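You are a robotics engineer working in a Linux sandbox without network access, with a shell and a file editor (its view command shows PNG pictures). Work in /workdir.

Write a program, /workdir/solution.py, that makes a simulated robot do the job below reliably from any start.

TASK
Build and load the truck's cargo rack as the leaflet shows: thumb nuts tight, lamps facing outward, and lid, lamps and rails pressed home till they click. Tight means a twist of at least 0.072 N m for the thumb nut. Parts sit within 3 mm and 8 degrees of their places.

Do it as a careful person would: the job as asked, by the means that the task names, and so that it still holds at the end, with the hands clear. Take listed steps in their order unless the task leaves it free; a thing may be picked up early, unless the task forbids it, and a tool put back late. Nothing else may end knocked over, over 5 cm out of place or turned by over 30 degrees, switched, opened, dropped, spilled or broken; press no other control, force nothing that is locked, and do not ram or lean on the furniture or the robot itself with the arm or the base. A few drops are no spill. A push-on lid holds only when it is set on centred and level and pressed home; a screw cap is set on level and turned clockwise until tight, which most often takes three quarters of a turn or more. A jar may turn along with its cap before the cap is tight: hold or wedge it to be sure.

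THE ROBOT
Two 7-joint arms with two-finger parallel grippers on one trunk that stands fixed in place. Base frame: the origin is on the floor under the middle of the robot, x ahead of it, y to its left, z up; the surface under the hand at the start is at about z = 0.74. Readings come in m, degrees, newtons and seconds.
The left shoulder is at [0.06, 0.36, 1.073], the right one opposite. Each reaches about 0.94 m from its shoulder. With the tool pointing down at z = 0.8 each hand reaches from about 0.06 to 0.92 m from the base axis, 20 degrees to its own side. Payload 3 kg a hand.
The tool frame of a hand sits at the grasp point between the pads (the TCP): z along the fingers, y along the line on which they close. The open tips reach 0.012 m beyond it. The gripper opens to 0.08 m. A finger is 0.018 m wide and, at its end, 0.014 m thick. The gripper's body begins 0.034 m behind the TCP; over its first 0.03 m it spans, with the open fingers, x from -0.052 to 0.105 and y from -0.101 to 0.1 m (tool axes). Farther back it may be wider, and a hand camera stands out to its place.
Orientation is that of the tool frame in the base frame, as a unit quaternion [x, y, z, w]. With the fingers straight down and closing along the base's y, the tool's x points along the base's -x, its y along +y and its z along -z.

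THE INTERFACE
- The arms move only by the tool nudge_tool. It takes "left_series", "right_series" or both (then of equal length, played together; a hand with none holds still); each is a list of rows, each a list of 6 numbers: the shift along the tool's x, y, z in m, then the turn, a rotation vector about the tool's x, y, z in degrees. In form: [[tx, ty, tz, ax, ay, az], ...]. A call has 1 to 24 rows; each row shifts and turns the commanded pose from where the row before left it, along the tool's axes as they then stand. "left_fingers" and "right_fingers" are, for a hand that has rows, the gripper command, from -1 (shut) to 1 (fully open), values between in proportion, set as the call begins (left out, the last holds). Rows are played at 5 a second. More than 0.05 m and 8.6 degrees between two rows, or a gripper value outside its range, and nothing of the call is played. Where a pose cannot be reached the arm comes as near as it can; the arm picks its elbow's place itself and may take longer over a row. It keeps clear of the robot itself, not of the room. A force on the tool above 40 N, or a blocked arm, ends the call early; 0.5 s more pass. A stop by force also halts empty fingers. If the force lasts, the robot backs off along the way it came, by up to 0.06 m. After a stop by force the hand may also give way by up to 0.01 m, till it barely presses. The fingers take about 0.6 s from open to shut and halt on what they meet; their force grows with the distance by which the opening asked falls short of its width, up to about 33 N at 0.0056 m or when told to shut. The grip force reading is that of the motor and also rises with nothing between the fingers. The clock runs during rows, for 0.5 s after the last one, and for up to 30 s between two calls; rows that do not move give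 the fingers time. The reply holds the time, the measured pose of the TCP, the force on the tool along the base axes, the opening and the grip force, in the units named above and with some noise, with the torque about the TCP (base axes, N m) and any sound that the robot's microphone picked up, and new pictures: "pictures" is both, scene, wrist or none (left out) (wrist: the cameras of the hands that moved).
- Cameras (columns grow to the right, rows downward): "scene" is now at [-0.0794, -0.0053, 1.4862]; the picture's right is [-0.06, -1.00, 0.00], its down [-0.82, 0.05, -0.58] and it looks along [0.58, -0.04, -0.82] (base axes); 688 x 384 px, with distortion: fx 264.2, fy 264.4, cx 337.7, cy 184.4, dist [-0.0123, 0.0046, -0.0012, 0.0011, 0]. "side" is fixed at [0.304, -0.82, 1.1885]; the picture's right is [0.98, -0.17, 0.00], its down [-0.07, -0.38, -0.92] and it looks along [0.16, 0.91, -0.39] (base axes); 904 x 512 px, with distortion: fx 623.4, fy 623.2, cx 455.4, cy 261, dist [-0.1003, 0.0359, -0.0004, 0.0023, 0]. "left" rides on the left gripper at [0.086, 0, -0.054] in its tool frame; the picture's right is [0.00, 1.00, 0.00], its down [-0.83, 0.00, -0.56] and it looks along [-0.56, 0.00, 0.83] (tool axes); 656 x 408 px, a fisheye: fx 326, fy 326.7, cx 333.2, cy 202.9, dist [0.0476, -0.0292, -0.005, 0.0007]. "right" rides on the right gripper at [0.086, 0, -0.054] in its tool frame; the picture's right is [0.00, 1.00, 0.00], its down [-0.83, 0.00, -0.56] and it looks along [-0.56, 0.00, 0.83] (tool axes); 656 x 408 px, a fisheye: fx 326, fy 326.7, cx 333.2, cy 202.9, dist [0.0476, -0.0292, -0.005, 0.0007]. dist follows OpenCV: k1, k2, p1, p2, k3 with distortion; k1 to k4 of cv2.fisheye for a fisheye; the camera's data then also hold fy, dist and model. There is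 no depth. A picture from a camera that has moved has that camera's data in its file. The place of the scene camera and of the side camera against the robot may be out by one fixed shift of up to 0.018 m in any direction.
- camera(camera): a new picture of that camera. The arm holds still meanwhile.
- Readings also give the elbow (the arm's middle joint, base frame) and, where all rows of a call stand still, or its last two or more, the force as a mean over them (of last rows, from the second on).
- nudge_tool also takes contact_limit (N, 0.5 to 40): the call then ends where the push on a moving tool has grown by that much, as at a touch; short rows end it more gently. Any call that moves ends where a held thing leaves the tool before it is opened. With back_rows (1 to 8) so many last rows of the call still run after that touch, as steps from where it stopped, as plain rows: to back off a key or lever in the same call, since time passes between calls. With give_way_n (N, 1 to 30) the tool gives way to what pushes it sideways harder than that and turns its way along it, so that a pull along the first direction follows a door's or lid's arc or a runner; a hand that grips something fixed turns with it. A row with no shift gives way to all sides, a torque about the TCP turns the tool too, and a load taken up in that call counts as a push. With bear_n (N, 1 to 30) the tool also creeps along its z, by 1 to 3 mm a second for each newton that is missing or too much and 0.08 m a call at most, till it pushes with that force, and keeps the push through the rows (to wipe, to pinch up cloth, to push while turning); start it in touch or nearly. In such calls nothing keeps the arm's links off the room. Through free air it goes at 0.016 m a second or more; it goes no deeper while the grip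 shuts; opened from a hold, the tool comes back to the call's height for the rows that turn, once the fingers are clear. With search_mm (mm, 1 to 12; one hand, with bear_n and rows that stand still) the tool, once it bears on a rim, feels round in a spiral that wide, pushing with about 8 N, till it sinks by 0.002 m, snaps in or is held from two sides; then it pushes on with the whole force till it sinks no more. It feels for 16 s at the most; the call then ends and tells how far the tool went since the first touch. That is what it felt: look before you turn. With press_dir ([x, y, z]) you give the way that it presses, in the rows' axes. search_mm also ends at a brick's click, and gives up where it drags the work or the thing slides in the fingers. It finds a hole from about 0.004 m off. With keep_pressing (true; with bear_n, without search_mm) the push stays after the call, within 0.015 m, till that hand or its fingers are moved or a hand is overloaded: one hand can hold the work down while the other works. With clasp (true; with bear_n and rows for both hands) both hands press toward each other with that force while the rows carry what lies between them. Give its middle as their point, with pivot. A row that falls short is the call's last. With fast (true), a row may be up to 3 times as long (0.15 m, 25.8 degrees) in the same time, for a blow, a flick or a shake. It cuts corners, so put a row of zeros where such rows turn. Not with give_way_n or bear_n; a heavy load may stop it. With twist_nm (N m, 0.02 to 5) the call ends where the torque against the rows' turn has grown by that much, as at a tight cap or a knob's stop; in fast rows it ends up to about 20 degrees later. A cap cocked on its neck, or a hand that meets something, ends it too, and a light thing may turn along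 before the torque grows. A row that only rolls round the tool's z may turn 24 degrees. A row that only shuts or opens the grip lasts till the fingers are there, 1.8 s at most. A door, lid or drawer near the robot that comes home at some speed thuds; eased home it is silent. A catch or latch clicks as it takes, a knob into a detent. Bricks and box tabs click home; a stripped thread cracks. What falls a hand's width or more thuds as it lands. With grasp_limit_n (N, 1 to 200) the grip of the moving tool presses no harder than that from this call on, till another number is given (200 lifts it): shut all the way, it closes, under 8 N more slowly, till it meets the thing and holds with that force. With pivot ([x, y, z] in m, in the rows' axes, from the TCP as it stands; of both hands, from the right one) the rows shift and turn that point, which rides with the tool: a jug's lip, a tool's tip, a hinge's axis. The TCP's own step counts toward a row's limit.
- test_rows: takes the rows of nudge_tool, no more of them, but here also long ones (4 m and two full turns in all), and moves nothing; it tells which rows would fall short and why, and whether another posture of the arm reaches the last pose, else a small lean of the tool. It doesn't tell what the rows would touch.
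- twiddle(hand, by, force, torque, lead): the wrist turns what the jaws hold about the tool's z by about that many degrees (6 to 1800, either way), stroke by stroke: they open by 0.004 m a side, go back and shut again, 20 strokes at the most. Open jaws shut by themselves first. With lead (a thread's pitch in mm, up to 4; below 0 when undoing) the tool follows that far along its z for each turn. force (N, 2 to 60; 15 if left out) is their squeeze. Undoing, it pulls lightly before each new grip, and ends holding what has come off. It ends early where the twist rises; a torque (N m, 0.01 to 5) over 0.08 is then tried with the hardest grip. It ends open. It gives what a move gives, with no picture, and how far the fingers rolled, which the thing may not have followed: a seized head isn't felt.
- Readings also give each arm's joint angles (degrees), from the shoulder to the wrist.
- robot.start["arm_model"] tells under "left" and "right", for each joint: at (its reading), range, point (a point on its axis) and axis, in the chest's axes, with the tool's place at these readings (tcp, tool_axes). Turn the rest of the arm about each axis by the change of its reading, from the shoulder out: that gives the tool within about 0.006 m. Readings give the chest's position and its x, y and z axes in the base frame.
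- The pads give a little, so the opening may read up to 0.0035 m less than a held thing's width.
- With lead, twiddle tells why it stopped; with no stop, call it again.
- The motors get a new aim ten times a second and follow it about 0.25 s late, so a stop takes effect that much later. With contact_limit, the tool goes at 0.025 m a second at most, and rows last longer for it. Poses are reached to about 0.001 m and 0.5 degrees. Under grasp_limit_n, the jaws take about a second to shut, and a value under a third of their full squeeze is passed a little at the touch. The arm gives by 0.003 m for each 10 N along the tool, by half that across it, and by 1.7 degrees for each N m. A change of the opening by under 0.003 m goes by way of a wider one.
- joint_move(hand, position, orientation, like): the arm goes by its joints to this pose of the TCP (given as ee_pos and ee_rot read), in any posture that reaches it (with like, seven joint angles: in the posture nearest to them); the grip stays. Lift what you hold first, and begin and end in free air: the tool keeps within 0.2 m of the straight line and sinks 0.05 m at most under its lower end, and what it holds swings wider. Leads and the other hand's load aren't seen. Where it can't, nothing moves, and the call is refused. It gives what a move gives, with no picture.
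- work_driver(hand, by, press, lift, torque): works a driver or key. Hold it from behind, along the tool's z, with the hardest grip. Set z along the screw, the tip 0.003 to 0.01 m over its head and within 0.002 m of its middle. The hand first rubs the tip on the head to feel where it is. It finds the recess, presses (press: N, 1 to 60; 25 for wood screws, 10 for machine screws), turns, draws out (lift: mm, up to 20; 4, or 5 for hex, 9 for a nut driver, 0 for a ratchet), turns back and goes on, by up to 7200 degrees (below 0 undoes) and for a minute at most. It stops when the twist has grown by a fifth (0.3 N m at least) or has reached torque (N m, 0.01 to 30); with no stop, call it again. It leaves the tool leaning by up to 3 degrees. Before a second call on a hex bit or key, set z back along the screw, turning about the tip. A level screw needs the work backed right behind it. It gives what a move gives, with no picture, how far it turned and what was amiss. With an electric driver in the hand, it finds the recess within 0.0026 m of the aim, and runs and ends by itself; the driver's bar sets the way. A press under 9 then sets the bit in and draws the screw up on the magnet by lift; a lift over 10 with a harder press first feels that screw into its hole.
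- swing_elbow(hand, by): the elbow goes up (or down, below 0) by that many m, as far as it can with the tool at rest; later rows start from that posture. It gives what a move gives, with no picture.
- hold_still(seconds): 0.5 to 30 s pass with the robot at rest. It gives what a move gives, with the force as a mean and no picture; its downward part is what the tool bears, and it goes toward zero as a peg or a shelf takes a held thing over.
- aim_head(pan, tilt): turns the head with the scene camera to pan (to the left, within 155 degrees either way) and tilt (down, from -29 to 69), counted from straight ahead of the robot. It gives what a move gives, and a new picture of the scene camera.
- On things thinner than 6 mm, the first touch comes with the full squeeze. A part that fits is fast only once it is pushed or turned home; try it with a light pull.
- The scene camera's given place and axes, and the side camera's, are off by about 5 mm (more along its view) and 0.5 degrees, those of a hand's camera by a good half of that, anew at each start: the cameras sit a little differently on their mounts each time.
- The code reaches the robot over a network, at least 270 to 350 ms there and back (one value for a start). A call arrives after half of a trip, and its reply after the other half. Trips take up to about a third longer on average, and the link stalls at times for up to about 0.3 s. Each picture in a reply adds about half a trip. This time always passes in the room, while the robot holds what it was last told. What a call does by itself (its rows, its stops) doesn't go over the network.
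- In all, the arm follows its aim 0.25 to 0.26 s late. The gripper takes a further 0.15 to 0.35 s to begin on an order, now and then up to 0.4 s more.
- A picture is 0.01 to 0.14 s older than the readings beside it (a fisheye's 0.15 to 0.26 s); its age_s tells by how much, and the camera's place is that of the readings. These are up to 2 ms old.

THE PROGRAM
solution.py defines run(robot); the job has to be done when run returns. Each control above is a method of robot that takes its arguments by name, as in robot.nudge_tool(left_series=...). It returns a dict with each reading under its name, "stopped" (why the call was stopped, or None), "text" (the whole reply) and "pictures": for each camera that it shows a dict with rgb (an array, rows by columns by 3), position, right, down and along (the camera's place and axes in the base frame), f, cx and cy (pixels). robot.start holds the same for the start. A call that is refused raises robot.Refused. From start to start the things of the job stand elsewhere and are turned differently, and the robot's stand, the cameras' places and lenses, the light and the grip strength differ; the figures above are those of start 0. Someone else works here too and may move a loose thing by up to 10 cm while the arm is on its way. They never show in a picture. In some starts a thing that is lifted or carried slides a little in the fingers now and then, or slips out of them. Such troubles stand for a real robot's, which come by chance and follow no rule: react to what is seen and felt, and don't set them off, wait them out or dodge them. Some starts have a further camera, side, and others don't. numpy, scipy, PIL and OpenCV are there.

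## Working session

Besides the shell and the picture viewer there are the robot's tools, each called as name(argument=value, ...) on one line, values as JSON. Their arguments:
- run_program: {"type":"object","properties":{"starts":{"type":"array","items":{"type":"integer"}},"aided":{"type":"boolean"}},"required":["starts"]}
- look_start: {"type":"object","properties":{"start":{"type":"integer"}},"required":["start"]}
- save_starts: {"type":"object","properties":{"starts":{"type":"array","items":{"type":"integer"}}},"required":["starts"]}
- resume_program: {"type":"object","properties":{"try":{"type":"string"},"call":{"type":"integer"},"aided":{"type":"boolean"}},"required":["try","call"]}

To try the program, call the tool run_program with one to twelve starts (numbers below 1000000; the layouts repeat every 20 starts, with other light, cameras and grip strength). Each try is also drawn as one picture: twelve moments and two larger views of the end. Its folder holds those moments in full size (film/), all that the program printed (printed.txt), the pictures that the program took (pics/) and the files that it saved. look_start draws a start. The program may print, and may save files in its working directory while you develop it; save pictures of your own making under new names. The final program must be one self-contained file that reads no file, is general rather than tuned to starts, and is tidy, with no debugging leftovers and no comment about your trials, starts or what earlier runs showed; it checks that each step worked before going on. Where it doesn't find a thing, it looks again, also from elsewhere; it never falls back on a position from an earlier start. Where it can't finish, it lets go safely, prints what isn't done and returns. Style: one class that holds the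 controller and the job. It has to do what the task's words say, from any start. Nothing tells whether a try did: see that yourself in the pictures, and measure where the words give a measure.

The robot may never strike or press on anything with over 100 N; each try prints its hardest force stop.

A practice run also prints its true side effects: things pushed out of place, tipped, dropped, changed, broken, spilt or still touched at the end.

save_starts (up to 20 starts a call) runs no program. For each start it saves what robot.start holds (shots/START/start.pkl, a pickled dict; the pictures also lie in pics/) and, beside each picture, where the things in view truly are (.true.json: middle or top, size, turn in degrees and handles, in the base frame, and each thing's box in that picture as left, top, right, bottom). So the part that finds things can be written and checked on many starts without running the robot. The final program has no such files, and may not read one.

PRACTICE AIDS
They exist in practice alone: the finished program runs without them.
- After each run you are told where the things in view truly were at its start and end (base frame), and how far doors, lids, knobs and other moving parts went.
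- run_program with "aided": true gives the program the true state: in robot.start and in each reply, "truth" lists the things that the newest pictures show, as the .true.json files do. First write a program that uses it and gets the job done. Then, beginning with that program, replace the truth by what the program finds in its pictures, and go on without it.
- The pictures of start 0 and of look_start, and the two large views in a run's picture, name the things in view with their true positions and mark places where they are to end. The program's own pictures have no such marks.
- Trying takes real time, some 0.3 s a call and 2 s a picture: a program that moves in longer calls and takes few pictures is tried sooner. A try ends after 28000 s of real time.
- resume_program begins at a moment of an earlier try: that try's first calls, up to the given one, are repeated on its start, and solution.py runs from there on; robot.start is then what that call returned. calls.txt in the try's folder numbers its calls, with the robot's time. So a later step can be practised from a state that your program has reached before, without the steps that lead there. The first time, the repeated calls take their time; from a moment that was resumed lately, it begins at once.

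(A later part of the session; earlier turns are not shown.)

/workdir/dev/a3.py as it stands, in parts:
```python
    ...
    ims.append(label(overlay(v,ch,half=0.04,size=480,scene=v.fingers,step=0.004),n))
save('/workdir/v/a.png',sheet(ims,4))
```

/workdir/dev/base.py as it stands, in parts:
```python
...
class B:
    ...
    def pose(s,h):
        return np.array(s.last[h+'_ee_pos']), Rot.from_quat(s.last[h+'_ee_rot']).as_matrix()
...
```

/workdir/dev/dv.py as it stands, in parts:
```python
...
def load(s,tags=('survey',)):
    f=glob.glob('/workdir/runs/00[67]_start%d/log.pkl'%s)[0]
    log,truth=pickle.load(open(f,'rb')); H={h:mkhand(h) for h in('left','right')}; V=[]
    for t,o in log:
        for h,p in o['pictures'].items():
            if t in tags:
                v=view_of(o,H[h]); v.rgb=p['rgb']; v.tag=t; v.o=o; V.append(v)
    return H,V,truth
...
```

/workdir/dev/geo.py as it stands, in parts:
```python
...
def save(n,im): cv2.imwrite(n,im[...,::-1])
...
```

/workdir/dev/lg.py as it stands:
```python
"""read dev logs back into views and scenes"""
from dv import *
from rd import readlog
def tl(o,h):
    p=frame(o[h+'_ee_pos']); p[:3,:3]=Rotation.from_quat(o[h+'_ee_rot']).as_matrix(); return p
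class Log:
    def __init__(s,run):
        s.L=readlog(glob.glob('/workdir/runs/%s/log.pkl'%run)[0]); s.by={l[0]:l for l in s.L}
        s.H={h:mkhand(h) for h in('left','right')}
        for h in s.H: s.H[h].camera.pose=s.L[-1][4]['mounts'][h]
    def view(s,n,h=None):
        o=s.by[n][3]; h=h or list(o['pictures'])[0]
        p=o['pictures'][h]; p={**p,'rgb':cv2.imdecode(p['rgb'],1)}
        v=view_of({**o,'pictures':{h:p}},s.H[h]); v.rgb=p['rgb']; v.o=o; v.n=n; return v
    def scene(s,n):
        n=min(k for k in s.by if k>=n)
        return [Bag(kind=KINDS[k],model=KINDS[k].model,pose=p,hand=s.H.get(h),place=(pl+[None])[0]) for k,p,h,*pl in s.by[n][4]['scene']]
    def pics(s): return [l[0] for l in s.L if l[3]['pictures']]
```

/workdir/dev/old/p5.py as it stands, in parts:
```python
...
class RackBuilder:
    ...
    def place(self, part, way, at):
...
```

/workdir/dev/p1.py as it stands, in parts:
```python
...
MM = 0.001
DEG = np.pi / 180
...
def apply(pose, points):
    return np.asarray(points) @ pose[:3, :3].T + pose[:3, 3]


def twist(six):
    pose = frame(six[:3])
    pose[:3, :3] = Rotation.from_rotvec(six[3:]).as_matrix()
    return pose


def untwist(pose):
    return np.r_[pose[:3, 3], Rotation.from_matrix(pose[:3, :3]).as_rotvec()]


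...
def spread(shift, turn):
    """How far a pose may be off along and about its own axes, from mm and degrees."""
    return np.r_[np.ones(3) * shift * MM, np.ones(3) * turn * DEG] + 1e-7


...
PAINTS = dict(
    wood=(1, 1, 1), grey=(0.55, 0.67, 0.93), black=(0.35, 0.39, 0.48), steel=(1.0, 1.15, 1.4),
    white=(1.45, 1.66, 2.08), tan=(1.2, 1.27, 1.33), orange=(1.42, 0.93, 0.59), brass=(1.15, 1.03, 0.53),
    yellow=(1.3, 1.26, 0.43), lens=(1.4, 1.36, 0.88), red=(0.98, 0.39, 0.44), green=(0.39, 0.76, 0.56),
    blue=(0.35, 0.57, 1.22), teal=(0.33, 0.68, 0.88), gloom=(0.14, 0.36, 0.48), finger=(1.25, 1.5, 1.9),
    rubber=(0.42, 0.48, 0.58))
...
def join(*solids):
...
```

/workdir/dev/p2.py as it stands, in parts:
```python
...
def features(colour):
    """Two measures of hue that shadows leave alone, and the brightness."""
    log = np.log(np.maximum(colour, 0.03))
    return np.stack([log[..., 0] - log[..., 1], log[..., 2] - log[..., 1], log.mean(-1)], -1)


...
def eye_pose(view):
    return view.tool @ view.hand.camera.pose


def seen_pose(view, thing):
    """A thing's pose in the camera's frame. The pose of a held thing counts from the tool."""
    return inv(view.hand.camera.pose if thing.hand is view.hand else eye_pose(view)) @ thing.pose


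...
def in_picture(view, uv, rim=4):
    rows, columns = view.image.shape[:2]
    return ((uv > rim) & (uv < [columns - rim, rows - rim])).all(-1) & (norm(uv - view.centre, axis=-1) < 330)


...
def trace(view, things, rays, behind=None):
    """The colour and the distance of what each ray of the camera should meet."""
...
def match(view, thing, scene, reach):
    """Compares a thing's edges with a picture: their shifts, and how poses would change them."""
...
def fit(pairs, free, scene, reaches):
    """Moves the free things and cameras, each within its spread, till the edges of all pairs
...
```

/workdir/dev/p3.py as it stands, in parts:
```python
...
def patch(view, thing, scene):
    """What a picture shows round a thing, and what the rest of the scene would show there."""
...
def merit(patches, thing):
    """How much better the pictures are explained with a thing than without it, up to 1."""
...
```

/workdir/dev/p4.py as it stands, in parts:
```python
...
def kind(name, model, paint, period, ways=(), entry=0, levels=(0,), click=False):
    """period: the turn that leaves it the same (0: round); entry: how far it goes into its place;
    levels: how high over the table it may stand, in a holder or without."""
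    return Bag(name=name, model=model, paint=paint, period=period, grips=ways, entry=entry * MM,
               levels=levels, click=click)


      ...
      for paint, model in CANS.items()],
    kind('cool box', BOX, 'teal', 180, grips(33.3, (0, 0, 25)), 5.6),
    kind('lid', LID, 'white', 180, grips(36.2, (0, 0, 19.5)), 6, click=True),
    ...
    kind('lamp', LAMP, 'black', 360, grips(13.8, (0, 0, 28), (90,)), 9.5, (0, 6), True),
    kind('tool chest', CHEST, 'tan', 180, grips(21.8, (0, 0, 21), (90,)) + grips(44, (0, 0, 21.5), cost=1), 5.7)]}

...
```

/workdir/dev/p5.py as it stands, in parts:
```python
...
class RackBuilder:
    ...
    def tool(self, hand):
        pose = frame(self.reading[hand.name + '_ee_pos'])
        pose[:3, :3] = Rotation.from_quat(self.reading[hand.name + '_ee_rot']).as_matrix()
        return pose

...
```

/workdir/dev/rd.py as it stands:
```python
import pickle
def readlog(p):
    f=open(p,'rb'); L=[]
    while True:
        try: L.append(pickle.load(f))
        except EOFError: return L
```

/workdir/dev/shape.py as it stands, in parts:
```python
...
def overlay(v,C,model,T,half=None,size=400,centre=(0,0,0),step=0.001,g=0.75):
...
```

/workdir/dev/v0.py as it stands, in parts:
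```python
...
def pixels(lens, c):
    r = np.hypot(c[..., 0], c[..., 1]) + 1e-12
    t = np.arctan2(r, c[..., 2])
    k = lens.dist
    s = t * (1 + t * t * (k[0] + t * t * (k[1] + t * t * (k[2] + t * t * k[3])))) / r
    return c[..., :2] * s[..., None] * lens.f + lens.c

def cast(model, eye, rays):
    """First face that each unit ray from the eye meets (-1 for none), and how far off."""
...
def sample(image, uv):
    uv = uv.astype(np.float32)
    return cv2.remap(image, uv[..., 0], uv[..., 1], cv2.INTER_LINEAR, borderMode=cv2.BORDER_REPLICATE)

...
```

```bash
cd /workdir/runs; cat /tmp/top.txt | head -12; for s in 0 1 2 3 4 5; do cat 013_start$s/out.txt | sed 's/0\.00/0/g; s/-0 /0 /g' | awk '{ $1=""; print}' | sed 's/^ \(can\|bottle\|box\|ladder\|nut\)//' ; echo; done
```

```text
top - 14:24:24 up  1:20,  0 users,  load average: 1.32, 0.76, 0.77
Tasks: 104 total, 1 running, 103 sleep, 0 d-sleep, 0 stopped, 0 zombie
%Cpu(s):  4.8 us,  4.8 sy,  0.0 ni, 90.5 id,  0.0 wa,  0.0 hi,  0.0 si,  0.0 st 
MiB Mem :   3984.8 total,   2456.3 free,   1260.4 used,    492.2 buff/cache     
MiB Swap:      0.0 total,      0.0 free,      0.0 used.   2724.4 avail Mem 

  PID USER      PR  NI    VIRT    RES    SHR S  %CPU  %MEM     TIME+ COMMAND
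    1 root      10 -10   73348  19152   9992 S   9.8   0.5   0:27.42 process_a+
 1990 agent     20   0   21160  17460   8764 S   9.8   0.4   0:00.33 python3.13
 1967 agent     20   0   21140  17424   8732 S   4.9   0.4   0:00.41 python3.13
 1993 agent     20   0  508680 204360  54192 S   4.9   5.0   0:19.27 python3.13
    2 root      20   0       0      0      0 S   0.0   0.0   0:00.00 kthreadd
 A (1.5, 0) [1.5 -0.6] -> [1.4 0.1 0.3 -0.1 0.1 0] F [-1.7 0.5 1] deck [0.4 -0.3] 2s
 B (1.5, 0) [1.1 -0.1] -> [1.3 0 -0.1 0 0.1 0] F [-1.5 0.5 6.4] deck [-0.2 -1.2] 3s
 C (1.5, 0) [1.4 0.8] -> [1.3 0.7 -0.1 0 0.1 -0.3] F [0.1 0.9 1.1] deck [-0.4 0.2] 2s
 D (1.5, 0) [1.4 -0.9] -> [1.6 -0.4 -0.1 0 0.1 -0.3] F [-1.1 0.4 4.2] deck [0.1 -0.2] 3s
 A (-1.5, 0) [-1 -0.2] -> [-0.9 -0.4 0 0 0.1 0.1] F [0.2 -0.2 -0.3] deck [-1.6 -0.5] 3s 2nd
 B (-1.5, 0) [-0.8 0.3] -> [-0.4 0 -0.3 0.2 0 -0.1] F [-1 -0.1 4.3] deck [-1.4 -0.6] 3s
 C (-1.5, 0) [-0.8 -0.2] -> [-0.7 -0.6 -0.1 -0.1 0.1 0.2] F [0.2 -0.6 0.9] deck [-0.5 -0.1] 2s
 D (-1.5, 0) [-1.4 -1.3] -> [-1.5 -0.8 -0.2 -0.1 0.1 -0] F [0.3 -1.1 5.1] deck [-1.8 -0.8] 3s
 A (0, 1.5) [0 0.8] -> [0.1 1 -0.3 -0.1 0.1 0.1] F [0 -0.1 0.1] deck [0.1 0.2] 2s
 B (0, 1.5) [-0.5 2] -> [-0.3 0.7 -0.2 0.3 0 -0.1] F [0.6 -0.4 5.2] deck [-0.2 0.3] 3s
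 C (0, 1.5) [0.3 1.8] -> [0.5 1.3 9 -0.3 -0.1 0.5] F [0.1 -1.1 0.1] deck [-0.1 -0.2] 2s
 D (0, 1.5) [0.2 0.8] -> [0.7 1 -0.1 0.1 0 0] F [1.4 -1.3 5.9] deck [-0.4 0.3] 3s
 A (0, -1.5) [0.2 -1.8] -> [0.7 -1.4 0 0.2 -0.1 0.1] F [-0.2 -0.2 0.4] deck [-0.5 -1.4] 3s 2nd
 B (0, -1.5) [0 -1.4] -> [0.6 -1.5 -0.2 0.4 0.1 -0.2] F [-0.7 1.7 4.9] deck [-0.8 -1.6] 3s
 C (0, -1.5) [0 -1.5] -> [-0.3 -1.6 9.4 -0.3 0.1 -0.2] F [1 1.4 1.5] deck [0.1 0.2] 1s
 D (0, -1.5) [0.2 -1] -> [0.5 -1.1 -0.3 0.1 0 -0.2] F [-1 -0.3 6.5] deck [-0.1 -1.1] 3s
 A (-2.5, 0) [-2.7 -0.1] -> [-1.7 0.7 8.6 0 -0.1 -0.1] F [1 -0.6 1] deck [-0.3 -0] 3s 2nd
 B (-2.5, 0) [-3.1 0.6] -> [-0.9 -0.8 4.9 0 0.3 0.3] F [1.4 0.6 0.8] deck [-1.1 -0.6] 3s
 C (-2.5, 0) [-2.4 0.3] -> [-1 0.6 7.2 0 0 -0] F [1 0.5 -0.4] deck [-1.2 -0.3] 2s
 D (-2.5, 0) [-3 0] -> [-0.9 0.5 8.2 0 -0.2 -0.1] F [1.8 0.3 6.8] deck [0.2 0.2] 3s
 A (0, 2.5) [-0.5 2.7] -> [-0.2 1.8 8.9 0 0.2 0.4] F [-1.1 -1.3 -0.1] deck [-0.4 -0.2] 3s 2nd
 B (0, 2.5) [0.5 2.2] -> [-0.1 1.1 -0.2 0.1 0 0.3] F [-1.7 -1.8 8.2] deck [-0.3 0.1] 3s
 C (0, 2.5) [-0.1 2.4] -> [0.2 1.8 9.1 0 0.1 -0.4] F [0.4 -0.9 1.6] deck [-0.1 0.2] 2s
 D (0, 2.5) [0 2.3] -> [0.1 1.3 8.7 -0.1 0.1 0.2] F [-1 -4.6 5.1] deck [0 0.2] 3s

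 A (1.5, 0) [1.7 -0.1] -> [1.2 0 0.2 -0.1 -0.1 -0.2] F [-0.7 0.3 1.3] deck [1.6 0.2] 2s
 B (1.5, 0) [0.5 0.1] -> [0.1 0.2 0.2 0 -0.2 0.2] F [-0.1 0.5 4.5] deck [-0.2 -0.1] 3s
 C (1.5, 0) [1.3 -0.1] -> [1 0 0.2 -0.1 -0.3 0.2] F [0.1 0.2 0.3] deck [0.7 0] 2s
 D (1.5, 0) [0.9 -1] -> [0.7 -0.4 0.1 0.1 -0.2 0.1] F [0.9 0.9 6] deck [1.9 -0.3] 3s
 A (-1.5, 0) [-1.4 0.8] -> [-1.5 0 0.1 0.1 0 -0.2] F [0.2 -0.6 0.4] deck [-0.5 0.1] 3s 2nd
 B (-1.5, 0) [-0.8 -0] -> [-1 -0.2 0 -0.1 -0.1 0.4] F [1.6 -0.4 7] deck [0.1 -0.1] 3s
 C (-1.5, 0) [-1.8 0.2] -> [-1.3 0.1 0.1 0.1 -0.1 -0.1] F [-0.7 -0.5 0.1] deck [-0.2 0] 2s
 D (-1.5, 0) [-1.3 0.6] -> [-1.1 0.3 -0.1 0.1 -0.1 -0.1] F [1.7 -1.6 5.5] deck [-0.1 0.1] 3s
 A (0, 1.5) [0.1 0.9] -> [-0.2 1.8 0.1 0 -0.1 -0.1] F [0.4 0.1 1.5] deck [0.3 1.2] 3s 2nd
 B (0, 1.5) [-0.1 2] -> [-0.4 1.4 0.2 -0.1 -0.3 -0.3] F [-0.4 -0.2 7.1] deck [0.4 0.8] 3s
 C (0, 1.5) [-0.8 1.3] -> [-0.4 0.8 0.4 0 0.1 0.3] F [-0.4 -0.6 0.4] deck [-0.2 0.5] 2s
 D (0, 1.5) [1 1.8] -> [0.7 1.5 0.1 0 -0.2 -0.1] F [1.9 -1.4 7.5] deck [0.8 0.9] 3s
 A (0, -1.5) [0.1 -1.3] -> [0.1 -1.1 -0.1 -0.1 -0.1 0] F [0.3 -0.5 0.9] deck [0.5 -1.7] 3s 2nd
 B (0, -1.5) [-0.7 -2.2] -> [-0.9 -1.2 0.1 0.1 -0.2 -0.1] F [2.2 -0.2 7.3] deck [0.2 -0.9] 3s
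 C (0, -1.5) [-0.3 -0.8] -> [-0.9 -0.7 0.4 -0.2 0 0.1] F [-0.2 -0.5 1.2] deck [-0.2 -0] 2s
 D (0, -1.5) [-0.1 -2] -> [-0.9 -1.2 0.2 0.1 -0.2 0.2] F [0.6 1.1 5.7] deck [0.3 -1.6] 3s
 A (-2.5, 0) [-2.7 0] -> [-2.6 0.1 6.7 -0.3 -0.1 0] F [0 -0.6 0.5] deck [-1.5 0.1] 3s 2nd
 B (-2.5, 0) [-2.5 0.4] -> [-1.1 0 0 0 -0.1 -0.1] F [-0.4 -0.8 7.7] deck [-0.1 -0.4] 3s
 C (-2.5, 0) [-2.5 0.3] -> [-1.6 0.2 6.9 0.2 0.4 0] F [0 -0.6 -0.2] deck [-0.3 0.1] 2s
 D (-2.5, 0) [-2.3 0.6] -> [-2.5 0.2 0.1 0.1 -0.2 0.1] F [3.6 -2.3 6.8] deck [-1.4 0.6] 3s
 A (0, 2.5) [0 1.7] -> [0.2 1.9 0.4 0.1 -0.2 0.1] F [-0.7 -0.8 0.3] deck [0.2 1.7] 3s 2nd
 B (0, 2.5) [-1 1.8] -> [0 1.5 0.4 -0.4 -0.2 0.2] F [0.2 -0.1 5] deck [0.5 1.2] 3s
 C (0, 2.5) [-0.4 2] -> [-0.1 0.8 7.1 0.2 0.4 -0.1] F [0 0.3 -0.2] deck [0.2 0.9] 2s
 D (0, 2.5) [0.1 2.4] -> [-0.2 2.8 9.3 0.1 -0.2 0.2] F [0.9 -0.8 5.9] deck [0 0] 3s

 A (1.5, 0) [1.7 0.2] -> [1.7 0.4 5.9 0 0.1 -0] F [-0.4 0 0.2] deck [0.9 0.5] 3s 2nd
 B (1.5, 0) [1.1 0.9] -> [1.3 0.2 -0.3 0 0.3 -0.1] F [0.4 -0.9 3.9] deck [1.1 -0.4] 3s
 C (1.5, 0) [1.7 -1.4] -> [0.9 -0.7 -0.3 0 0.2 -0] F [0.8 -1.6 5.6] deck [1.3 -0.1] 2s
 D (1.5, 0) [0.6 0.4] -> [0.1 0.3 -0.2 -0.3 0 0.1] F [0.1 -0.6 5.4] deck [0.4 0] 3s
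 A (-1.5, 0) [-0.8 -0.3] -> [-0.4 -0.2 0.1 0 0.3 0.3] F [0.8 -0.4 0.6] deck [-0.1 0] 2s
 B (-1.5, 0) [-2.6 0.2] -> [-3.4 1 6.2 -0.4 -1.2 -0.4] F [0.4 -0.6 5.9] deck [-0.1 0] 3s
 C (-1.5, 0) [-2.8 0.2] -> [-3.4 0.9 6.5 -0.1 -0.3 0.1] F [-0.2 -0.6 0.3] deck [0 0.1] 2s
 D (-1.5, 0) [-1.4 0.2] -> [-1.2 0.3 -0.3 -0.2 0.1 0.2] F [2.5 -2 7.3] deck [-0.3 0] 3s
 A (0, 1.5) [-1.5 2] -> [0.5 0.8 -0.2 -0.1 0.1 0.2] F [-0.4 0.6 0.4] deck [0.5 0.5] 3s 2nd
 B (0, 1.5) [0 0.7] -> [0.5 0 -0.3 -0.1 -0.1 -0.1] F [-1.4 0.7 4.8] deck [0.5 0.1] 3s
 C (0, 1.5) [1 0.7] -> [0.7 0.8 6 0.1 -0.2 -0.2] F [0.1 -0.3 0.2] deck [0 -0.2] 2s
 D (0, 1.5) [-1.4 1.2] -> [-1.7 1 5.8 -0.4 -0.2 -0.1] F [1.9 -2.3 4.3] deck [0.3 0.3] 3s
 A (0, -1.5) [-0.7 -2.2] -> [-0.6 -1.8 -0.3 0.1 0.3 -0.1] F [-0.2 1.2 0.8] deck [-0.2 -1.4] 2s
 B (0, -1.5) [0.6 -1.1] -> [0.1 -0.8 -0.4 -0.2 0.2 0.2] F [1.3 -0.6 5.3] deck [0.2 -0.4] 3s
 C (0, -1.5) [0.2 -2.2] -> [-0.3 -1.2 -0.3 0 0.2 -0.3] F [1.3 -0.8 5.8] deck [0.4 -1.4] 2s
 D (0, -1.5) [0.6 -2.1] -> [0.4 -1.4 -0.2 0.1 0.1 0.2] F [-0.4 -1.2 5.4] deck [0.7 -1.1] 3s
 A (-2.5, 0) [-2.5 -0.4] -> [-3.7 0.7 6.7 -0.1 0 0] F [0.4 -0.8 0.7] deck [0.2 0] 3s 2nd
 B (-2.5, 0) [-1.9 -0.7] -> [-0.7 -0.7 -0.4 -0.1 0 -0.2] F [-1.4 1.7 5.7] deck [0.2 -1.5] 3s
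 C (-2.5, 0) [-3.7 0.5] -> [-4.5 1.3 6.4 0 -0.3 0.3] F [0.2 0 0.5] deck [-0.2 -0.1] 2s
 D (-2.5, 0) [-2.2 -1.6] -> [-1.2 -0.8 5.4 -0.1 -0.2 -0.1] F [3.1 -0.9 5.4] deck [0.2 0.3] 3s
 A (0, 2.5) [1.4 1.7] -> [0.6 2.4 6.9 0.3 0.2 -0.1] F [-0.6 0 0.1] deck [0.1 -0.2] 3s 2nd
 B (0, 2.5) [-0.6 2.3] -> [-0.8 3.1 6.6 -0.7 0.1 -0.1] F [0.4 0 5.2] deck [-0.1 0.1] 3s
 C (0, 2.5) [-0.1 2.9] -> [-0.7 3.9 6.7 -0.2 0.1 0.4] F [-0.4 0.3 0.2] deck [0.1 -0.3] 2s
 D (0, 2.5) [-0.1 1.1] -> [-0.8 0.7 5.5 -0.3 -0.1 -0.1] F [0.5 -3.3 7.5] deck [0 0.4] 3s

 A (1.5, 0) [2.3 -1] -> [2.3 0.3 22.8 0 -0.1 -0.2] F [-0.3 0.1 -0.6] deck [-0.1 0.2] 3s 2nd
 B (1.5, 0) [1.1 -1.4] -> [1 -0.9 2.4 0 -0.1 -0.2] F [0.3 0.7 -0.6] deck [0.9 -0.3] 3s
 C (1.5, 0) [2.4 0] -> [1.7 -0.3 22.7 0 -0.1 -0.1] F [0.4 -0.6 -0.2] deck [-0.1 0] 1s
 D (1.5, 0) [0.7 -0.3] -> [0.6 -0.1 0.9 0 -0.1 -0.1] F [0.9 0.4 0.6] deck [0.5 0.2] 3s
 A (-1.5, 0) [-1.6 0.9] -> [-2.1 -0.3 -0.4 0 -0.1 -0.4] F [-0.1 0.1 -0.3] deck [-1.4 -0.7] 4s 2nd
 B (-1.5, 0) [-0.6 -0.6] -> [-0.6 -0.6 -0.3 -0.1 0.4 0] F [1 0.6 2] deck [-0.4 -0.4] 3s
 C (-1.5, 0) [-1 1.4] -> [-1 1.1 22.6 0.1 -0.3 -0] F [-0.5 0 0.3] deck [-0.1 0.2] 1s
 D (-1.5, 0) [-1.6 0.5] -> [-1.4 1.6 22.6 -0.2 0.1 0.1] F [-1.5 0.2 6.7] deck [0.2 -0] 3s
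 A (0, 1.5) [0.8 1.5] -> [-0.4 1 -0.7 0.1 0.2 0.5] F [0.6 0.5 -0.3] deck [-0.8 1.1] 4s 2nd
 B (0, 1.5) [1.2 1.2] -> [0.2 1.6 0.8 0 0.1 -0.4] F [0.2 -0.5 -0.2] deck [0 0.6] 3s
 C (0, 1.5) [0 1.5] -> [0.3 0.9 22 0.2 -0.2 0.4] F [0 -0.7 0.6] deck [0.1 -0] 1s
 D (0, 1.5) [-0.1 1.8] -> [0 1.7 4.2 0.1 0.2 0] F [-0.2 -0.2 -0.7] deck [0.1 0.8] 3s
 A (0, -1.5) [0.1 -0.9] -> [-0.2 -0.6 -0.3 0.1 -0.3 0.1] F [0.1 -0.5 -0.2] deck [-0.1 -0.8] 2s
 B (0, -1.5) [0.7 -1.2] -> [-0.3 -0.6 0.7 0.1 0.2 0.1] F [-0.2 0.6 -1.4] deck [-0.1 -1.1] 3s
 C (0, -1.5) [0.5 -1.2] -> [0 -1 -0.6 0.1 -0.3 0.2] F [0.1 -0.2 -0.1] deck [0.4 -0.8] 2s
 D (0, -1.5) [0.3 -1.5] -> [0.3 -1.3 1.4 -0.1 0.2 0.2] F [0.1 1.1 0.3] deck [-0.3 -1.2] 3s
 A (-2.5, 0) [-1.8 0.3] -> [-1.6 0.6 22.4 0 -0.3 0.1] F [0.4 -0.7 -0.2] deck [0.1 0.2] 3s 2nd
 B (-2.5, 0) [-2.2 0.2] -> [-2.4 0.4 22.5 -0.3 -0.2 0.2] F [0.9 -0.2 3.7] deck [-0.1 -0] 3s
 C (-2.5, 0) [-2.3 0.7] -> [-2.5 1 22.2 -0.1 -0.2 -0.4] F [-0.6 0.3 -0.5] deck [0.2 -0.1] 1s
 D (-2.5, 0) [-2.9 -0] -> [-2.8 0.6 22.3 -0.3 -0.2 0.1] F [-1.6 0.5 6] deck [-0.1 -0.1] 3s
 A (0, 2.5) [1.2 3] -> [1.3 2 22.2 0.2 0.1 0.1] F [-0.3 -0.6 0.5] deck [-0.1 0.3] 3s 2nd
 B (0, 2.5) [0.3 2.7] -> [-0.2 2.7 22.6 -0.1 0.1 -0.3] F [2.1 -1.1 4.3] deck [0.2 -0.2] 3s
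 C (0, 2.5) [0.5 2.3] -> [0.3 2.4 22.3 -0.1 0.1 0.2] F [0 -0.9 1.1] deck [0 -0] 1s
 D (0, 2.5) [0.2 2.1] -> [0 2 22.2 -0.2 0.2 0.4] F [-0.8 -2.6 5.1] deck [0.2 -0] 3s

 A (1.5, 0) [1.3 0] -> [1.8 -0.4 0 -0.1 -0.2 0.1] F [-0.4 -0.3 1.6] deck [1.3 0.5] 3s 2nd
 B (1.5, 0) [1.4 -0] -> [1 -0.3 -0.5 0.1 0 -0.2] F [0.9 0.6 5.3] deck [1.4 -0] 3s
 C (1.5, 0) [1.2 0.2] -> [0.6 0 -0.3 -0.1 -0.1 0.2] F [-0.6 0.2 0.6] deck [0.7 0.8] 2s
 D (1.5, 0) [1.3 -0.6] -> [1.5 -0.2 -0.3 -0.1 -0.1 -0.1] F [0.2 -1.5 6.3] deck [1.5 0.4] 3s
 A (-1.5, 0) [-2.5 0.4] -> [-1.8 0.2 -0.1 0.3 0.3 0.1] F [0.3 0.6 0.2] deck [-1.1 0.4] 3s 2nd
 B (-1.5, 0) [-1.4 0.2] -> [-1.2 -0.5 -0.5 -0.2 0 -0.2] F [1.8 -0.7 9.4] deck [0.2 -0] 3s
 C (-1.5, 0) [-1.9 0] -> [-1.7 -0.9 -0.3 0.2 0.1 0.3] F [0.5 -0.8 0.6] deck [-0.3 -0.1] 2s
 D (-1.5, 0) [-1.4 0.1] -> [-1.2 -0.2 -0.5 0.3 -0.1 -0.2] F [2.3 0.3 5.4] deck [-0.1 0.7] 3s
 A (0, 1.5) [-1 0.9] -> [-0.8 1.5 9.3 -0.3 -0.1 0.2] F [-0.5 -0.2 -0.2] deck [0.1 2.2] 3s 2nd
 B (0, 1.5) [-0.4 1.7] -> [-0.5 2.1 11.5 0.4 0.5 -0.2] F [0.2 0 6.2] deck [-0.2 0.1] 3s
 C (0, 1.5) [1 1.2] -> [0.7 2.3 11.5 0 -0.2 0.4] F [0.8 0.2 -0.3] deck [0 0] 1s
 D (0, 1.5) [1 2] -> [0 2.5 11.5 0.1 -0.2 -0.2] F [0.4 -1.7 5.1] deck [0.1 0.1] 3s
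 A (0, -1.5) [-1.2 -2.1] -> [0 -1.6 -0.3 -0.3 0.1 0.3] F [0 -0.8 1] deck [0.3 -0.1] 2s
 B (0, -1.5) [-0.7 -1.9] -> [-0.7 -1.6 -0.6 0.4 0.2 -0.4] F [-0.9 1.6 5.3] deck [0.8 -1.2] 3s
 C (0, -1.5) [-0.2 -1] -> [-0.4 -0.7 -0.8 0.2 -0.4 0.3] F [0.9 -0.5 0.6] deck [0.5 0.3] 2s
 D (0, -1.5) [0.4 -1.2] -> [-0.5 -1.2 -0.5 0.1 0.1 0.2] F [0 -0.8 5.6] deck [0.3 -0.2] 3s
 A (-2.5, 0) [-2.2 0.8] -> [-2.2 0.2 10.8 0.1 0 -0.3] F [0.8 -0.1 1] deck [0 0] 3s 2nd
 B (-2.5, 0) [-3.2 -0.7] -> [-1.3 -1.4 1.8 0 0 -0.1] F [0 -0.6 0.4] deck [-0.2 -0.1] 3s
 C (-2.5, 0) [-3 0.1] -> [-2.7 0.4 11.5 0 0 0.4] F [-0.5 0.1 -0.4] deck [0.3 0.1] 1s
 D (-2.5, 0) [-2.3 0.3] -> [-1.9 -0.2 -0.1 0.1 0 -0.2] F [0.1 -0.1 0] deck [-1.4 1.5] 3s
 A (0, 2.5) [-0.1 1.4] -> [-0.6 2.5 11.4 0 0 0.1] F [0.3 -0.7 0.3] deck [0.1 -0.1] 3s 2nd
 B (0, 2.5) [-0.4 2.1] -> [0 2.3 11.4 0.2 0.1 -0.3] F [-0.3 1.3 4.4] deck [-0.3 0] 3s
 C (0, 2.5) [-0.5 2.7] -> [-0.9 3.2 11.4 -0.3 0.1 0.2] F [-1 0.3 0.4] deck [0.2 -0.1] 2s
 D (0, 2.5) [-0.7 3] -> [-0.8 3.3 11.4 0.4 0.2 0.2] F [-1 0.4 3.6] deck [-0.1 0.2] 3s

 A (1.5, 0) [1.4 -0.2] -> [1.5 0.2 4.4 0 0.2 -0.1] F [0.3 -0.4 0.2] deck [0.4 -0.2] 3s 2nd
 B (1.5, 0) [1.1 -0.4] -> [1.2 -0.1 4.2 0 -0.1 0.1] F [-0.2 1.2 6.1] deck [-1.1 -0.9] 3s
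 C (1.5, 0) [0.9 0.3] -> [0.7 0.4 4.4 0.1 0 -0.4] F [-0.8 -1 0.6] deck [-0.3 -0.2] 2s
 D (1.5, 0) [1.1 -0.7] -> [0.7 -0.5 4.3 0 0.1 0] F [-1.3 -1.7 4.9] deck [-0.3 -0.4] 3s
 A (-1.5, 0) [-1.8 0.1] -> [-2.2 0.3 12.7 0.1 0 0.1] F [0.4 0.1 0.4] deck [0.2 -0.2] 3s 2nd
 B (-1.5, 0) [-0.2 0.2] -> [-0.4 0.4 3.9 -0.2 -0.1 -0.3] F [-0.8 1.1 8] deck [-1.5 -0.2] 3s
 C (-1.5, 0) [-1.6 0.2] -> [-2.1 0.3 12.5 0.2 -0.1 0.2] F [-0.5 -0.2 0.6] deck [-0.4 -0.1] 1s
 D (-1.5, 0) [-0.5 -0.5] -> [-0.8 -0.5 4 0.2 0.1 0] F [-1.5 -1.8 8.6] deck [-2.5 -0.6] 3s
 A (0, 1.5) [-0.2 0.5] -> [0.1 0.8 3.9 0.2 0 -0.2] F [-0.7 0.1 1.4] deck [-0.6 0.5] 3s 2nd
```

```bash
cd /workdir/dev; python3 - <<'E'
from lg import *
for s in range(24,30):
    L=Log('012_start%d'%s); prev=None; line=''
    for n,name,kw,o,st in L.L[:-1]:
        if 'left_ee_pos' not in o: continue
        T=tl(o,'left')
        if 'twist_nm' in kw:
            d=(np.degrees(untwist(inv(prev)@T)[5]))%360
            if o['stopped'] or kw['twist_nm']>0.1: line+=' %d:%.2f/%.0f%s'%(n,kw['twist_nm'],d,'S' if o['stopped'] else '')
        prev=T
    print(s,line,[t['foot_top_z'] for t in L.by[max(k for k in L.pics())][3]['truth'] if 'nut' in t['name']])
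E
```

```text
24  70:0.10/163S 71:0.14/12S 72:0.14/1S 119:0.10/179S 120:0.14/16S 121:0.14/0S [[0.772, 0.788], [0.772, 0.788]]
25  60:0.10/212S 61:0.14/24 65:0.10/82S 66:0.14/11S 67:0.14/3S 114:0.10/162S 115:0.14/8S 116:0.14/1S [[0.772, 0.788], [0.773, 0.789]]
26  70:0.10/65S 71:0.14/1S 72:0.14/1S 119:0.10/166S 120:0.14/1S 121:0.14/0S [[0.772, 0.788], [0.772, 0.788]]
27  70:0.10/68S 71:0.14/9S 72:0.14/0S 119:0.10/176S 120:0.14/1S 121:0.14/1S [[0.772, 0.788], [0.772, 0.788]]
28  63:0.10/181S 64:0.14/24 72:0.10/127S 73:0.14/3S 74:0.14/1S 121:0.10/167S 122:0.14/13S 123:0.14/1S [[0.772, 0.788], [0.772, 0.788]]
29  71:0.10/166S 72:0.14/1S 73:0.14/1S [[0.772, 0.788], [0.752, 0.774]]
```

```bash
cd /workdir/dev; python3 - <<'E'
from lg import *
for s in (25,24,26):
    L=Log('012_start%d'%s); R=[]
    for n in L.pics():
        if n<118 or len(L.by[n][3]['pictures'])>1: continue
        v=L.view(n); sc=L.scene(n+1); nuts=[t for t in sc if t.kind.name=='thumb nut']
        row=[]
        for t in nuts:
            c=apply(seen_pose(v,t),t.model.middle)
            if norm(c)>0.17 or not in_picture(v,pixels(v,c),40): row.append(np.nan); continue
            b=t.pose; sh=fit([(v,t)],[(t,spread((0.1,0.1,3),(0,0,0)))],sc,(6,4,3,2,2)); row.append((t.pose[2,3]-b[2,3])/MM if sh>0.3 else np.nan); t.pose=b
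        o=np.argsort([t.place[0,3] for t in nuts]); R.append(np.array(row)[o])
    R=np.array(R); print(s,np.nanmedian(R,0),np.nanstd(R,0),np.isfinite(R).sum(0))
E
```

```text
25 [1.15 0.  ] [0.63 0.24] [11 10]
24 [0.1  0.21] [0.28 0.21] [12 15]
26 [0.23 0.23] [0.43 0.13] [12 11]
```

```bash
cd /workdir/dev; python3 - <<'E'
from lg import *
R=[]
for s in range(5):
    L=Log('013_start%d'%s)
    for a,b,c in zip(L.L[:-3],L.L[1:-2],L.L[2:-1]):
        if 'bear_n' in b[2] and not c[3]['stopped']:
            h='left' if 'left_series' in b[2] else 'right'
            T0=tl(a[3],h); T=tl(b[3],h); E=T.copy()
            for r in c[2][h+'_series']: E=E@twist(np.multiply(r,[1,1,1,DEG,DEG,DEG]))
            miss=(tl(c[3],h)[:3,3]-E[:3,3])/MM
            R.append(np.r_['give_way_n' in b[2],b[3].get(h+'_mean force',b[3][h+'_ft_force']),miss,(T[:2,3]-T0[:2,3])/MM])
R=np.array(R)
for g in (0,1):
    r=R[R[:,0]==g]; print('give',g,len(r))
    for k in range(3):
        A=np.c_[r[:,1+k],np.ones(len(r))]
        x,*_=np.linalg.lstsq(A,r[:,4+k],rcond=None); print(k,x,np.std(r[:,4+k]-A@x))
print(R[:8])
E
grep -m3 bear_n ../runs/013_start2/trace.txt | cut -c1-300
```

```text
give 0 30
0 [-0.39 -0.18] 0.5103881405172732
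1 [ 0.02 -0.1 ] 0.7316788370401816
2 [-0.36 -1.08] 0.7016851585512947
give 1 30
0 [ 0.07 -0.42] 0.6709368889066917
1 [ 0.19 -0.27] 0.7226979895752982
2 [-0.44 -0.65] 1.0006451794269564
[[ 1.   -0.38  0.65  3.39 -1.5   0.5  -2.79  0.3  -0.3 ]
 [ 0.   -0.18  0.61  3.04  0.2   0.1  -2.18  0.5  -0.2 ]
 [ 1.   -0.21 -0.18  2.58  0.2   0.3  -1.58 -0.4  -0.3 ]
 [ 0.   -0.24 -0.79  2.76  0.5  -0.2  -2.13  0.6   0.1 ]
 [ 1.   -0.99 -0.47  2.47 -0.1   0.5  -2.19 -1.3  -0.5 ]
 [ 0.   -0.92 -0.46  3.07  0.2   0.9  -2.74  0.2  -0.6 ]
 [ 1.    0.3   0.01  2.8  -0.2   0.5  -2.22 -0.3  -0.6 ]
 [ 0.   -0.19  0.53  2.99 -0.3  -0.3  -1.58  0.   -0.3 ]]
19 t77/109 nudge right=12 bear_n=6 press_d=[0.01,-0.0,1.0] give_wa=1 -> [568.9,60.0,778.0] F[-0.87,-0.03,3.18] M[-0.07,-0.05,-0.06] w33.7 q3,7=[13,-42]
27 t92/129 nudge right=12 bear_n=6 press_d=[0.01,0.0,1.0] -> [568.4,58.7,778.0] F[-0.89,-0.44,4.02] M[-0.18,0.06,0.03] w33.7 q3,7=[13,-42]
35 t106/145 nudge right=12 bear_n=6 press_d=[0.01,-0.0,1.0] give_wa=1 -> [569.0,61.4,784.3] F[-0.31,-0.16,5.19] M[0.14,0.07,-0.02] w33.7 q3,7=[14,-43]
```

```bash
cd /workdir/dev; python3 - <<'E'
from lg import *
for s in range(24,30):
    L=Log('012_start%d'%s)
    for h in ('left','right'):
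        Q=np.array([np.r_[l[3][h+'_joint angles'],l[3][h+'_elbow']] for l in L.L[:-1] if h+'_elbow' in l[3]])
        print(s,h[0],'min',np.round(Q.min(0)[:7]).astype(int),'max',np.round(Q.max(0)[:7]).astype(int),'elbow z',Q[:,9].min(), 'y',np.abs(Q[:,8]).max())
st=pickle.load(open('/workdir/shots/0/start.pkl','rb'))
m=st['arm_model']['left']; print(m.keys() if isinstance(m,dict) else m)
print(m)
E
grep -n "test_rows" *.py old/*.py | head
```

```text
24 l min [-124  -64   -1   76  -52   -1 -209] max [ 26  36 140 173  96  96  39] elbow z 1.1808 y 0.3631
24 r min [ -10  -76 -139   78  -78    3 -210] max [164  49  18 168  55  85 101] elbow z 1.1187 y 0.6136
25 l min [-121  -64    0   75   -2   21 -209] max [ 16  31 142 174  99 101  40] elbow z 1.1875 y 0.3661
25 r min [ -76  -51  -60   79  -40   -2 -155] max [ 88  40 139 174  90  83  51] elbow z 1.2674 y 0.5228
26 l min [-121  -99  -10   73  -45    4 -149] max [ 47  53 107 174  85 118  84] elbow z 1.0356 y 0.3749
26 r min [ -17  -39  -17   79  -25    2 -123] max [ 23  34  26 167  16  81  45] elbow z 1.2938 y 0.3844
27 l min [-124  -86   -8   74  -51   10 -150] max [ 37  61 135 164  90 117  82] elbow z 1.0742 y 0.4508
27 r min [-148  -47  -14   76  -76   18 -122] max [ 28  65 134 164  42  91  59] elbow z 1.1763 y 0.5809
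28 l min [-126  -86    0   70  -72    0 -148] max [ 17  43 128 174  90 117  95] elbow z 1.0656 y 0.4484
28 r min [-28 -38 -19  78 -25  13 -91] max [ 42  42  40 164  22  82  66] elbow z 1.2529 y 0.3902
29 l min [-126  -58  -12   76  -52    9 -146] max [ 53  56 114 164  54  97  88] elbow z 1.2027 y 0.4551
29 r min [-147  -54  -12   76  -61    4 -188] max [ 32  60 147 174  88  94  60] elbow z 1.22 y 0.5777
dict_keys(['at', 'range', 'point', 'axis', 'slides', 'tcp', 'tool_axes'])
{'at': [5.57, 4.23, 2.82, 115.46, -0.24, 60.31, 8.52], 'range': [[-164.0, 164.0], [-99.0, 99.0], [-164.0, 164.0], [6.0, 174.0], [-164.0, 164.0], [-33.0, 179.0], [-209.0, 119.0]], 'point': [[0.06, 0.36, 0.0], [0.06, 0.36, 0.0], [0.0832, 0.3577, 0.3151], [0.1646, 0.3457, 0.3091], [0.535, 0.2907, 0.1905], [0.535, 0.2907, 0.1905], [0.622, 0.2777, 0.0835]], 'axis': [[0.0, 0.0, -1.0], [0.097, 0.9953, 0.0], [-0.0735, 0.0072, -0.9973], [0.1458, 0.9893, -0.0036], [-0.8591, 0.1285, 0.4954], [0.1479, 0.989, 0.0], [0.0, 0.0, 1.0]], 'slides': [False, False, False, False, False, False, False], 'tcp': [0.622, 0.2777, -0.0165], 'tool_axes': [[-1.0, -0.0003, 0.0], [-0.0003, 1.0, 0.0], [0.0, 0.0, -1.0]]}
```

```bash
cd /workdir/dev; cat > bank.py <<'E'
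"""index of close views in full runs: (run, call, role, kind)"""
from lg import *
import re
def index(run):
    out=[]; n=0; kind=None
    for l in open('/workdir/runs/%s/trace.txt'%run):
        l=l.strip()
        if not l.startswith('##'):
            n=int(l.split()[0]); continue
        m=re.match(r'## PART (.*) (left|right) ',l)
        if m: kind=m[1]
        m=re.match(r'## (look|held|check) (\S+)',l)
        if m: out.append((n,m[1],kind,float(m[2])))
    return out
def items(runs,roles,kinds=None):
    for run in runs:
        L=Log(run)
        for n,role,kind,score in index(run):
            if role in roles and (not kinds or kind in kinds):
                v=L.view(n); sc=L.scene(n+1); c=[t for t in sc if t.kind.name==kind]
                if role=='held': c=[t for t in c if t.hand is not None]
                if not c: continue
                part=min(c,key=lambda t:norm(t.pose[:2,3]-v.tool[:2,3]))
                yield Bag(run=run,n=n,role=role,view=v,scene=sc,part=part,score=score,L=L)
R12=['012_start%d'%s for s in range(24,30)]
E
python3 - <<'E'
from bank import *
from collections import defaultdict
D=defaultdict(list); names=list(PAINTS)
for it in items(R12,('look','held','check')):
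    v,t=it.view,it.part; p=patch(v,t,it.scene); rays=p.rays.reshape(-1,3)
    col,dep=trace(v,[t],rays,p.rest); own=(dep<p.rest[1])
    pose=seen_pose(v,t); face,_=cast(t.model,inv(pose)[:3,3],rays@pose[:3,:3])
    seen=sample(v.image,pixels(v,p.rays)).reshape(-1,3); up=t.model.normals[face]@(eye_pose(v)[2,:3]@pose[:3,:3])>0.7
    for k in set(t.model.paint[face[own]]):
        for u in (True,False):
            m=cv2.erode((own&(t.model.paint[face]==k)&(up==u)).reshape(p.valid.shape).astype(np.uint8),np.ones((3,3))).ravel()>0
            m&=p.valid.ravel()
            if m.sum()>5: D[(t.kind.name.split()[-1] if 'can' not in t.kind.name else 'can',names[k],'top' if u else 'side'),it.role].append(np.median(features(seen[m])-features(col[m]),0))
for key in sorted({k for k,_ in D}):
    print('%-30s'%' '.join(key),*['%s %s'%(r,np.median(D[key,r],0)) if D[key,r] else '' for r in ('look','held','check')])
E
```

```text
bottle yellow side             look [ 0.02 -0.2  -0.2 ] held [ 0.03 -0.09 -0.47] check [ 0.01 -0.05 -0.56]
bottle yellow top              look [ 0.04  0.08 -0.45] held [ 0.    0.25 -0.85] check [ 0.02  0.15 -0.79]
box gloom side                 look [-0.53 -0.    0.22] held [ 0.04 -0.02 -0.44] check [-0.35  0.01 -0.23]
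box teal side                  look [ 0.07 -0.08  0.23] held [-0.39 -0.02 -0.21] check [-0.31  0.02 -0.37]
box teal top                   look [-0.12  0.04 -0.42] held [-0.4   0.03 -1.49] check [-0.04  0.04 -0.72]
can black top                  look [-0.06  0.08  0.15] held [-0.05  0.03 -0.87] check [-0.04  0.05 -0.46]
can blue side                  look [ 0.01 -0.03  0.11] held [-0.14  0.03  0.21] check [-0.08  0.02  0.33]
can blue top                   look [-0.11  0.06 -0.1 ] held [-0.04  0.01 -0.74] check [-0.15  0.07 -0.22]
can green side                 look [-0.07 -0.09  0.19] held [-0.03 -0.1  -0.33] check [-0.01  0.04 -0.6 ]
can green top                  look [-0.16 -0.04 -0.05] held [ 0.02  0.06 -0.95] check [-0.1   0.01 -0.33]
can red side                   look [ 0.11 -0.08  0.1 ] held [ 0.21 -0.03 -0.33] check [ 0.14  0.05 -0.34]
can red top                    look [ 0.13  0.06 -0.08] held [-0.02  0.08 -0.49] check [ 0.23  0.05 -0.32]
chest tan side                 look [ 0.07 -0.07 -0.17] held [ 0.03 -0.05  0.15] check [ 0.   -0.03 -0.45]
chest tan top                  look [-0.   -0.    0.02] held [ 0.01  0.   -0.42] check [-0.  -0.  -0.2]
extinguisher red side          look [ 0.05 -0.14 -0.31] held [ 0.18 -0.03 -0.5 ] check [ 0.14  0.02 -0.37]
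extinguisher white side        look [ 0.06 -0.13 -0.42] held [ 0.03 -0.07 -0.53] check [-0.   -0.04 -0.49]
ladder orange side              held [ 0.09 -0.33 -0.1 ] 
ladder orange top              look [ 0.04 -0.12 -0.05] held [ 0.06 -0.21 -0.39] check [ 0.06 -0.15 -0.14]
lamp black side                look [ 0.   -0.01 -0.4 ] held [-0.04  0.07 -0.1 ] check [-0.05  0.08 -0.07]
lamp black top                 look [-0.06  0.09  0.02] held [-0.06  0.09 -0.51] check [-0.07  0.09 -0.01]
lid white side                  held [ 0.03 -0.08 -0.48] check [-0.01 -0.05 -0.51]
lid white top                  look [-0.03  0.01  0.02] held [-0.01 -0.02 -0.77] check [-0.02 -0.01 -0.33]
nut black top                  look [ 0.4  -2.02 -0.44] held [ 0.46 -1.24 -1.06] check [ 0.12 -0.41 -0.3 ]
nut brass side                 look [ 0.09 -0.07 -0.33] held [ 0.13 -0.45 -0.58] check [ 0.4  -0.5  -0.59]
nut brass top                  look [-0.02 -0.09 -0.31] held [-0.01 -0.09 -0.71] check [-0.06 -0.05 -0.3 ]
rail black side                 held [ 0.03  0.   -0.03] 
rail black top                 look [-0.05  0.08  0.37] held [-0.07  0.1   0.18] check [-0.06  0.09  0.56]
```

```bash
cd /workdir/dev; python3 - <<'E'
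from bank import *
from collections import defaultdict
D=defaultdict(list); ims=[]
for it in items(R12,('look','held','check')):
    v,t=it.view,it.part; b=t.pose
    sh=fit([(v,t)],[(t,spread((0.5,0.5,0.5),(0.3,0.3,1)))],it.scene,(3,2,2)); m=merit([patch(v,t,it.scene)],t)
    D[t.kind.name.split()[-1],it.role].append((sh,m))
    if t.kind.name=='cool box' and it.role=='look' and len(ims)<4 or t.kind.name=='tool chest' and it.role=='held' and len(ims)<8:
        ims.append(overlay(v,[t],half=0.04,size=360,scene=v.fingers,step=0.0015))
for key in sorted({k for k,_ in D}):
    print('%-14s'%key,*['%s %s min%s'%(r,np.median(D[key,r],0),np.min(D[key,r],0)) if D[key,r] else '' for r in ('look','held','check')])
save('/workdir/v/a.png',np.vstack([np.hstack(ims[:4]),np.hstack(ims[4:8])]))
E
```

```text
bottle         look [0.63 0.5 ] min[0.48 0.43] held [0.43 0.23] min[0.25 0.15] check [0.59 0.23] min[0.52 0.18]
box            look [0.44 0.38] min[0.4  0.33] held [0.23 0.23] min[0.13 0.21] check [0.39 0.26] min[0.38 0.26]
can            look [0.67 0.61] min[0.58 0.55] held [0.37 0.34] min[0.21 0.19] check [0.41 0.38] min[0.35 0.3 ]
chest          look [0.73 0.47] min[ 0.68 -0.17] held [0.57 0.26] min[0.52 0.11] check [0.75 0.39] min[0.72 0.36]
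extinguisher   look [0.64 0.37] min[0.57 0.35] held [0.5  0.13] min[0.46 0.05] check [0.57 0.26] min[0.53 0.14]
ladder         look [0.87 0.67] min[0.83 0.63] held [0.66 0.27] min[0.58 0.15] check [0.87 0.34] min[ 0.   -0.02]
lamp           look [0.72 0.45] min[0.63 0.23] held [0.68 0.23] min[0.56 0.18] check [0.67 0.32] min[0.56 0.23]
lid            look [0.76 0.76] min[0.69 0.73] held [ 0.45 -0.04] min[ 0.38 -0.09] check [0.76 0.37] min[0.74 0.28]
nut            look [0.74 0.47] min[0.29 0.21] held [0.43 0.14] min[0.21 0.07] check [0.51 0.28] min[0.47 0.11]
rail           look [0.68 0.24] min[0.57 0.2 ] held [0.72 0.21] min[ 0.64 -0.09] check [0.75 0.21] min[0.69 0.  ]Traceback (most recent call last):
  File "<stdin>", line 12, in <module>
    return _nx.concatenate(arrs, 0, dtype=dtype, casting=casting)
           ~~~~~~~~~~~~~~~^^^^^^^^^^^^^^^^^^^^^^^^^^^^^^^^^^^^^^^
ValueError: all the input array dimensions except for the concatenation axis must match exactly, but along dimension 1, the array at index 0 has size 1440 and the array at index 1 has size 720
```

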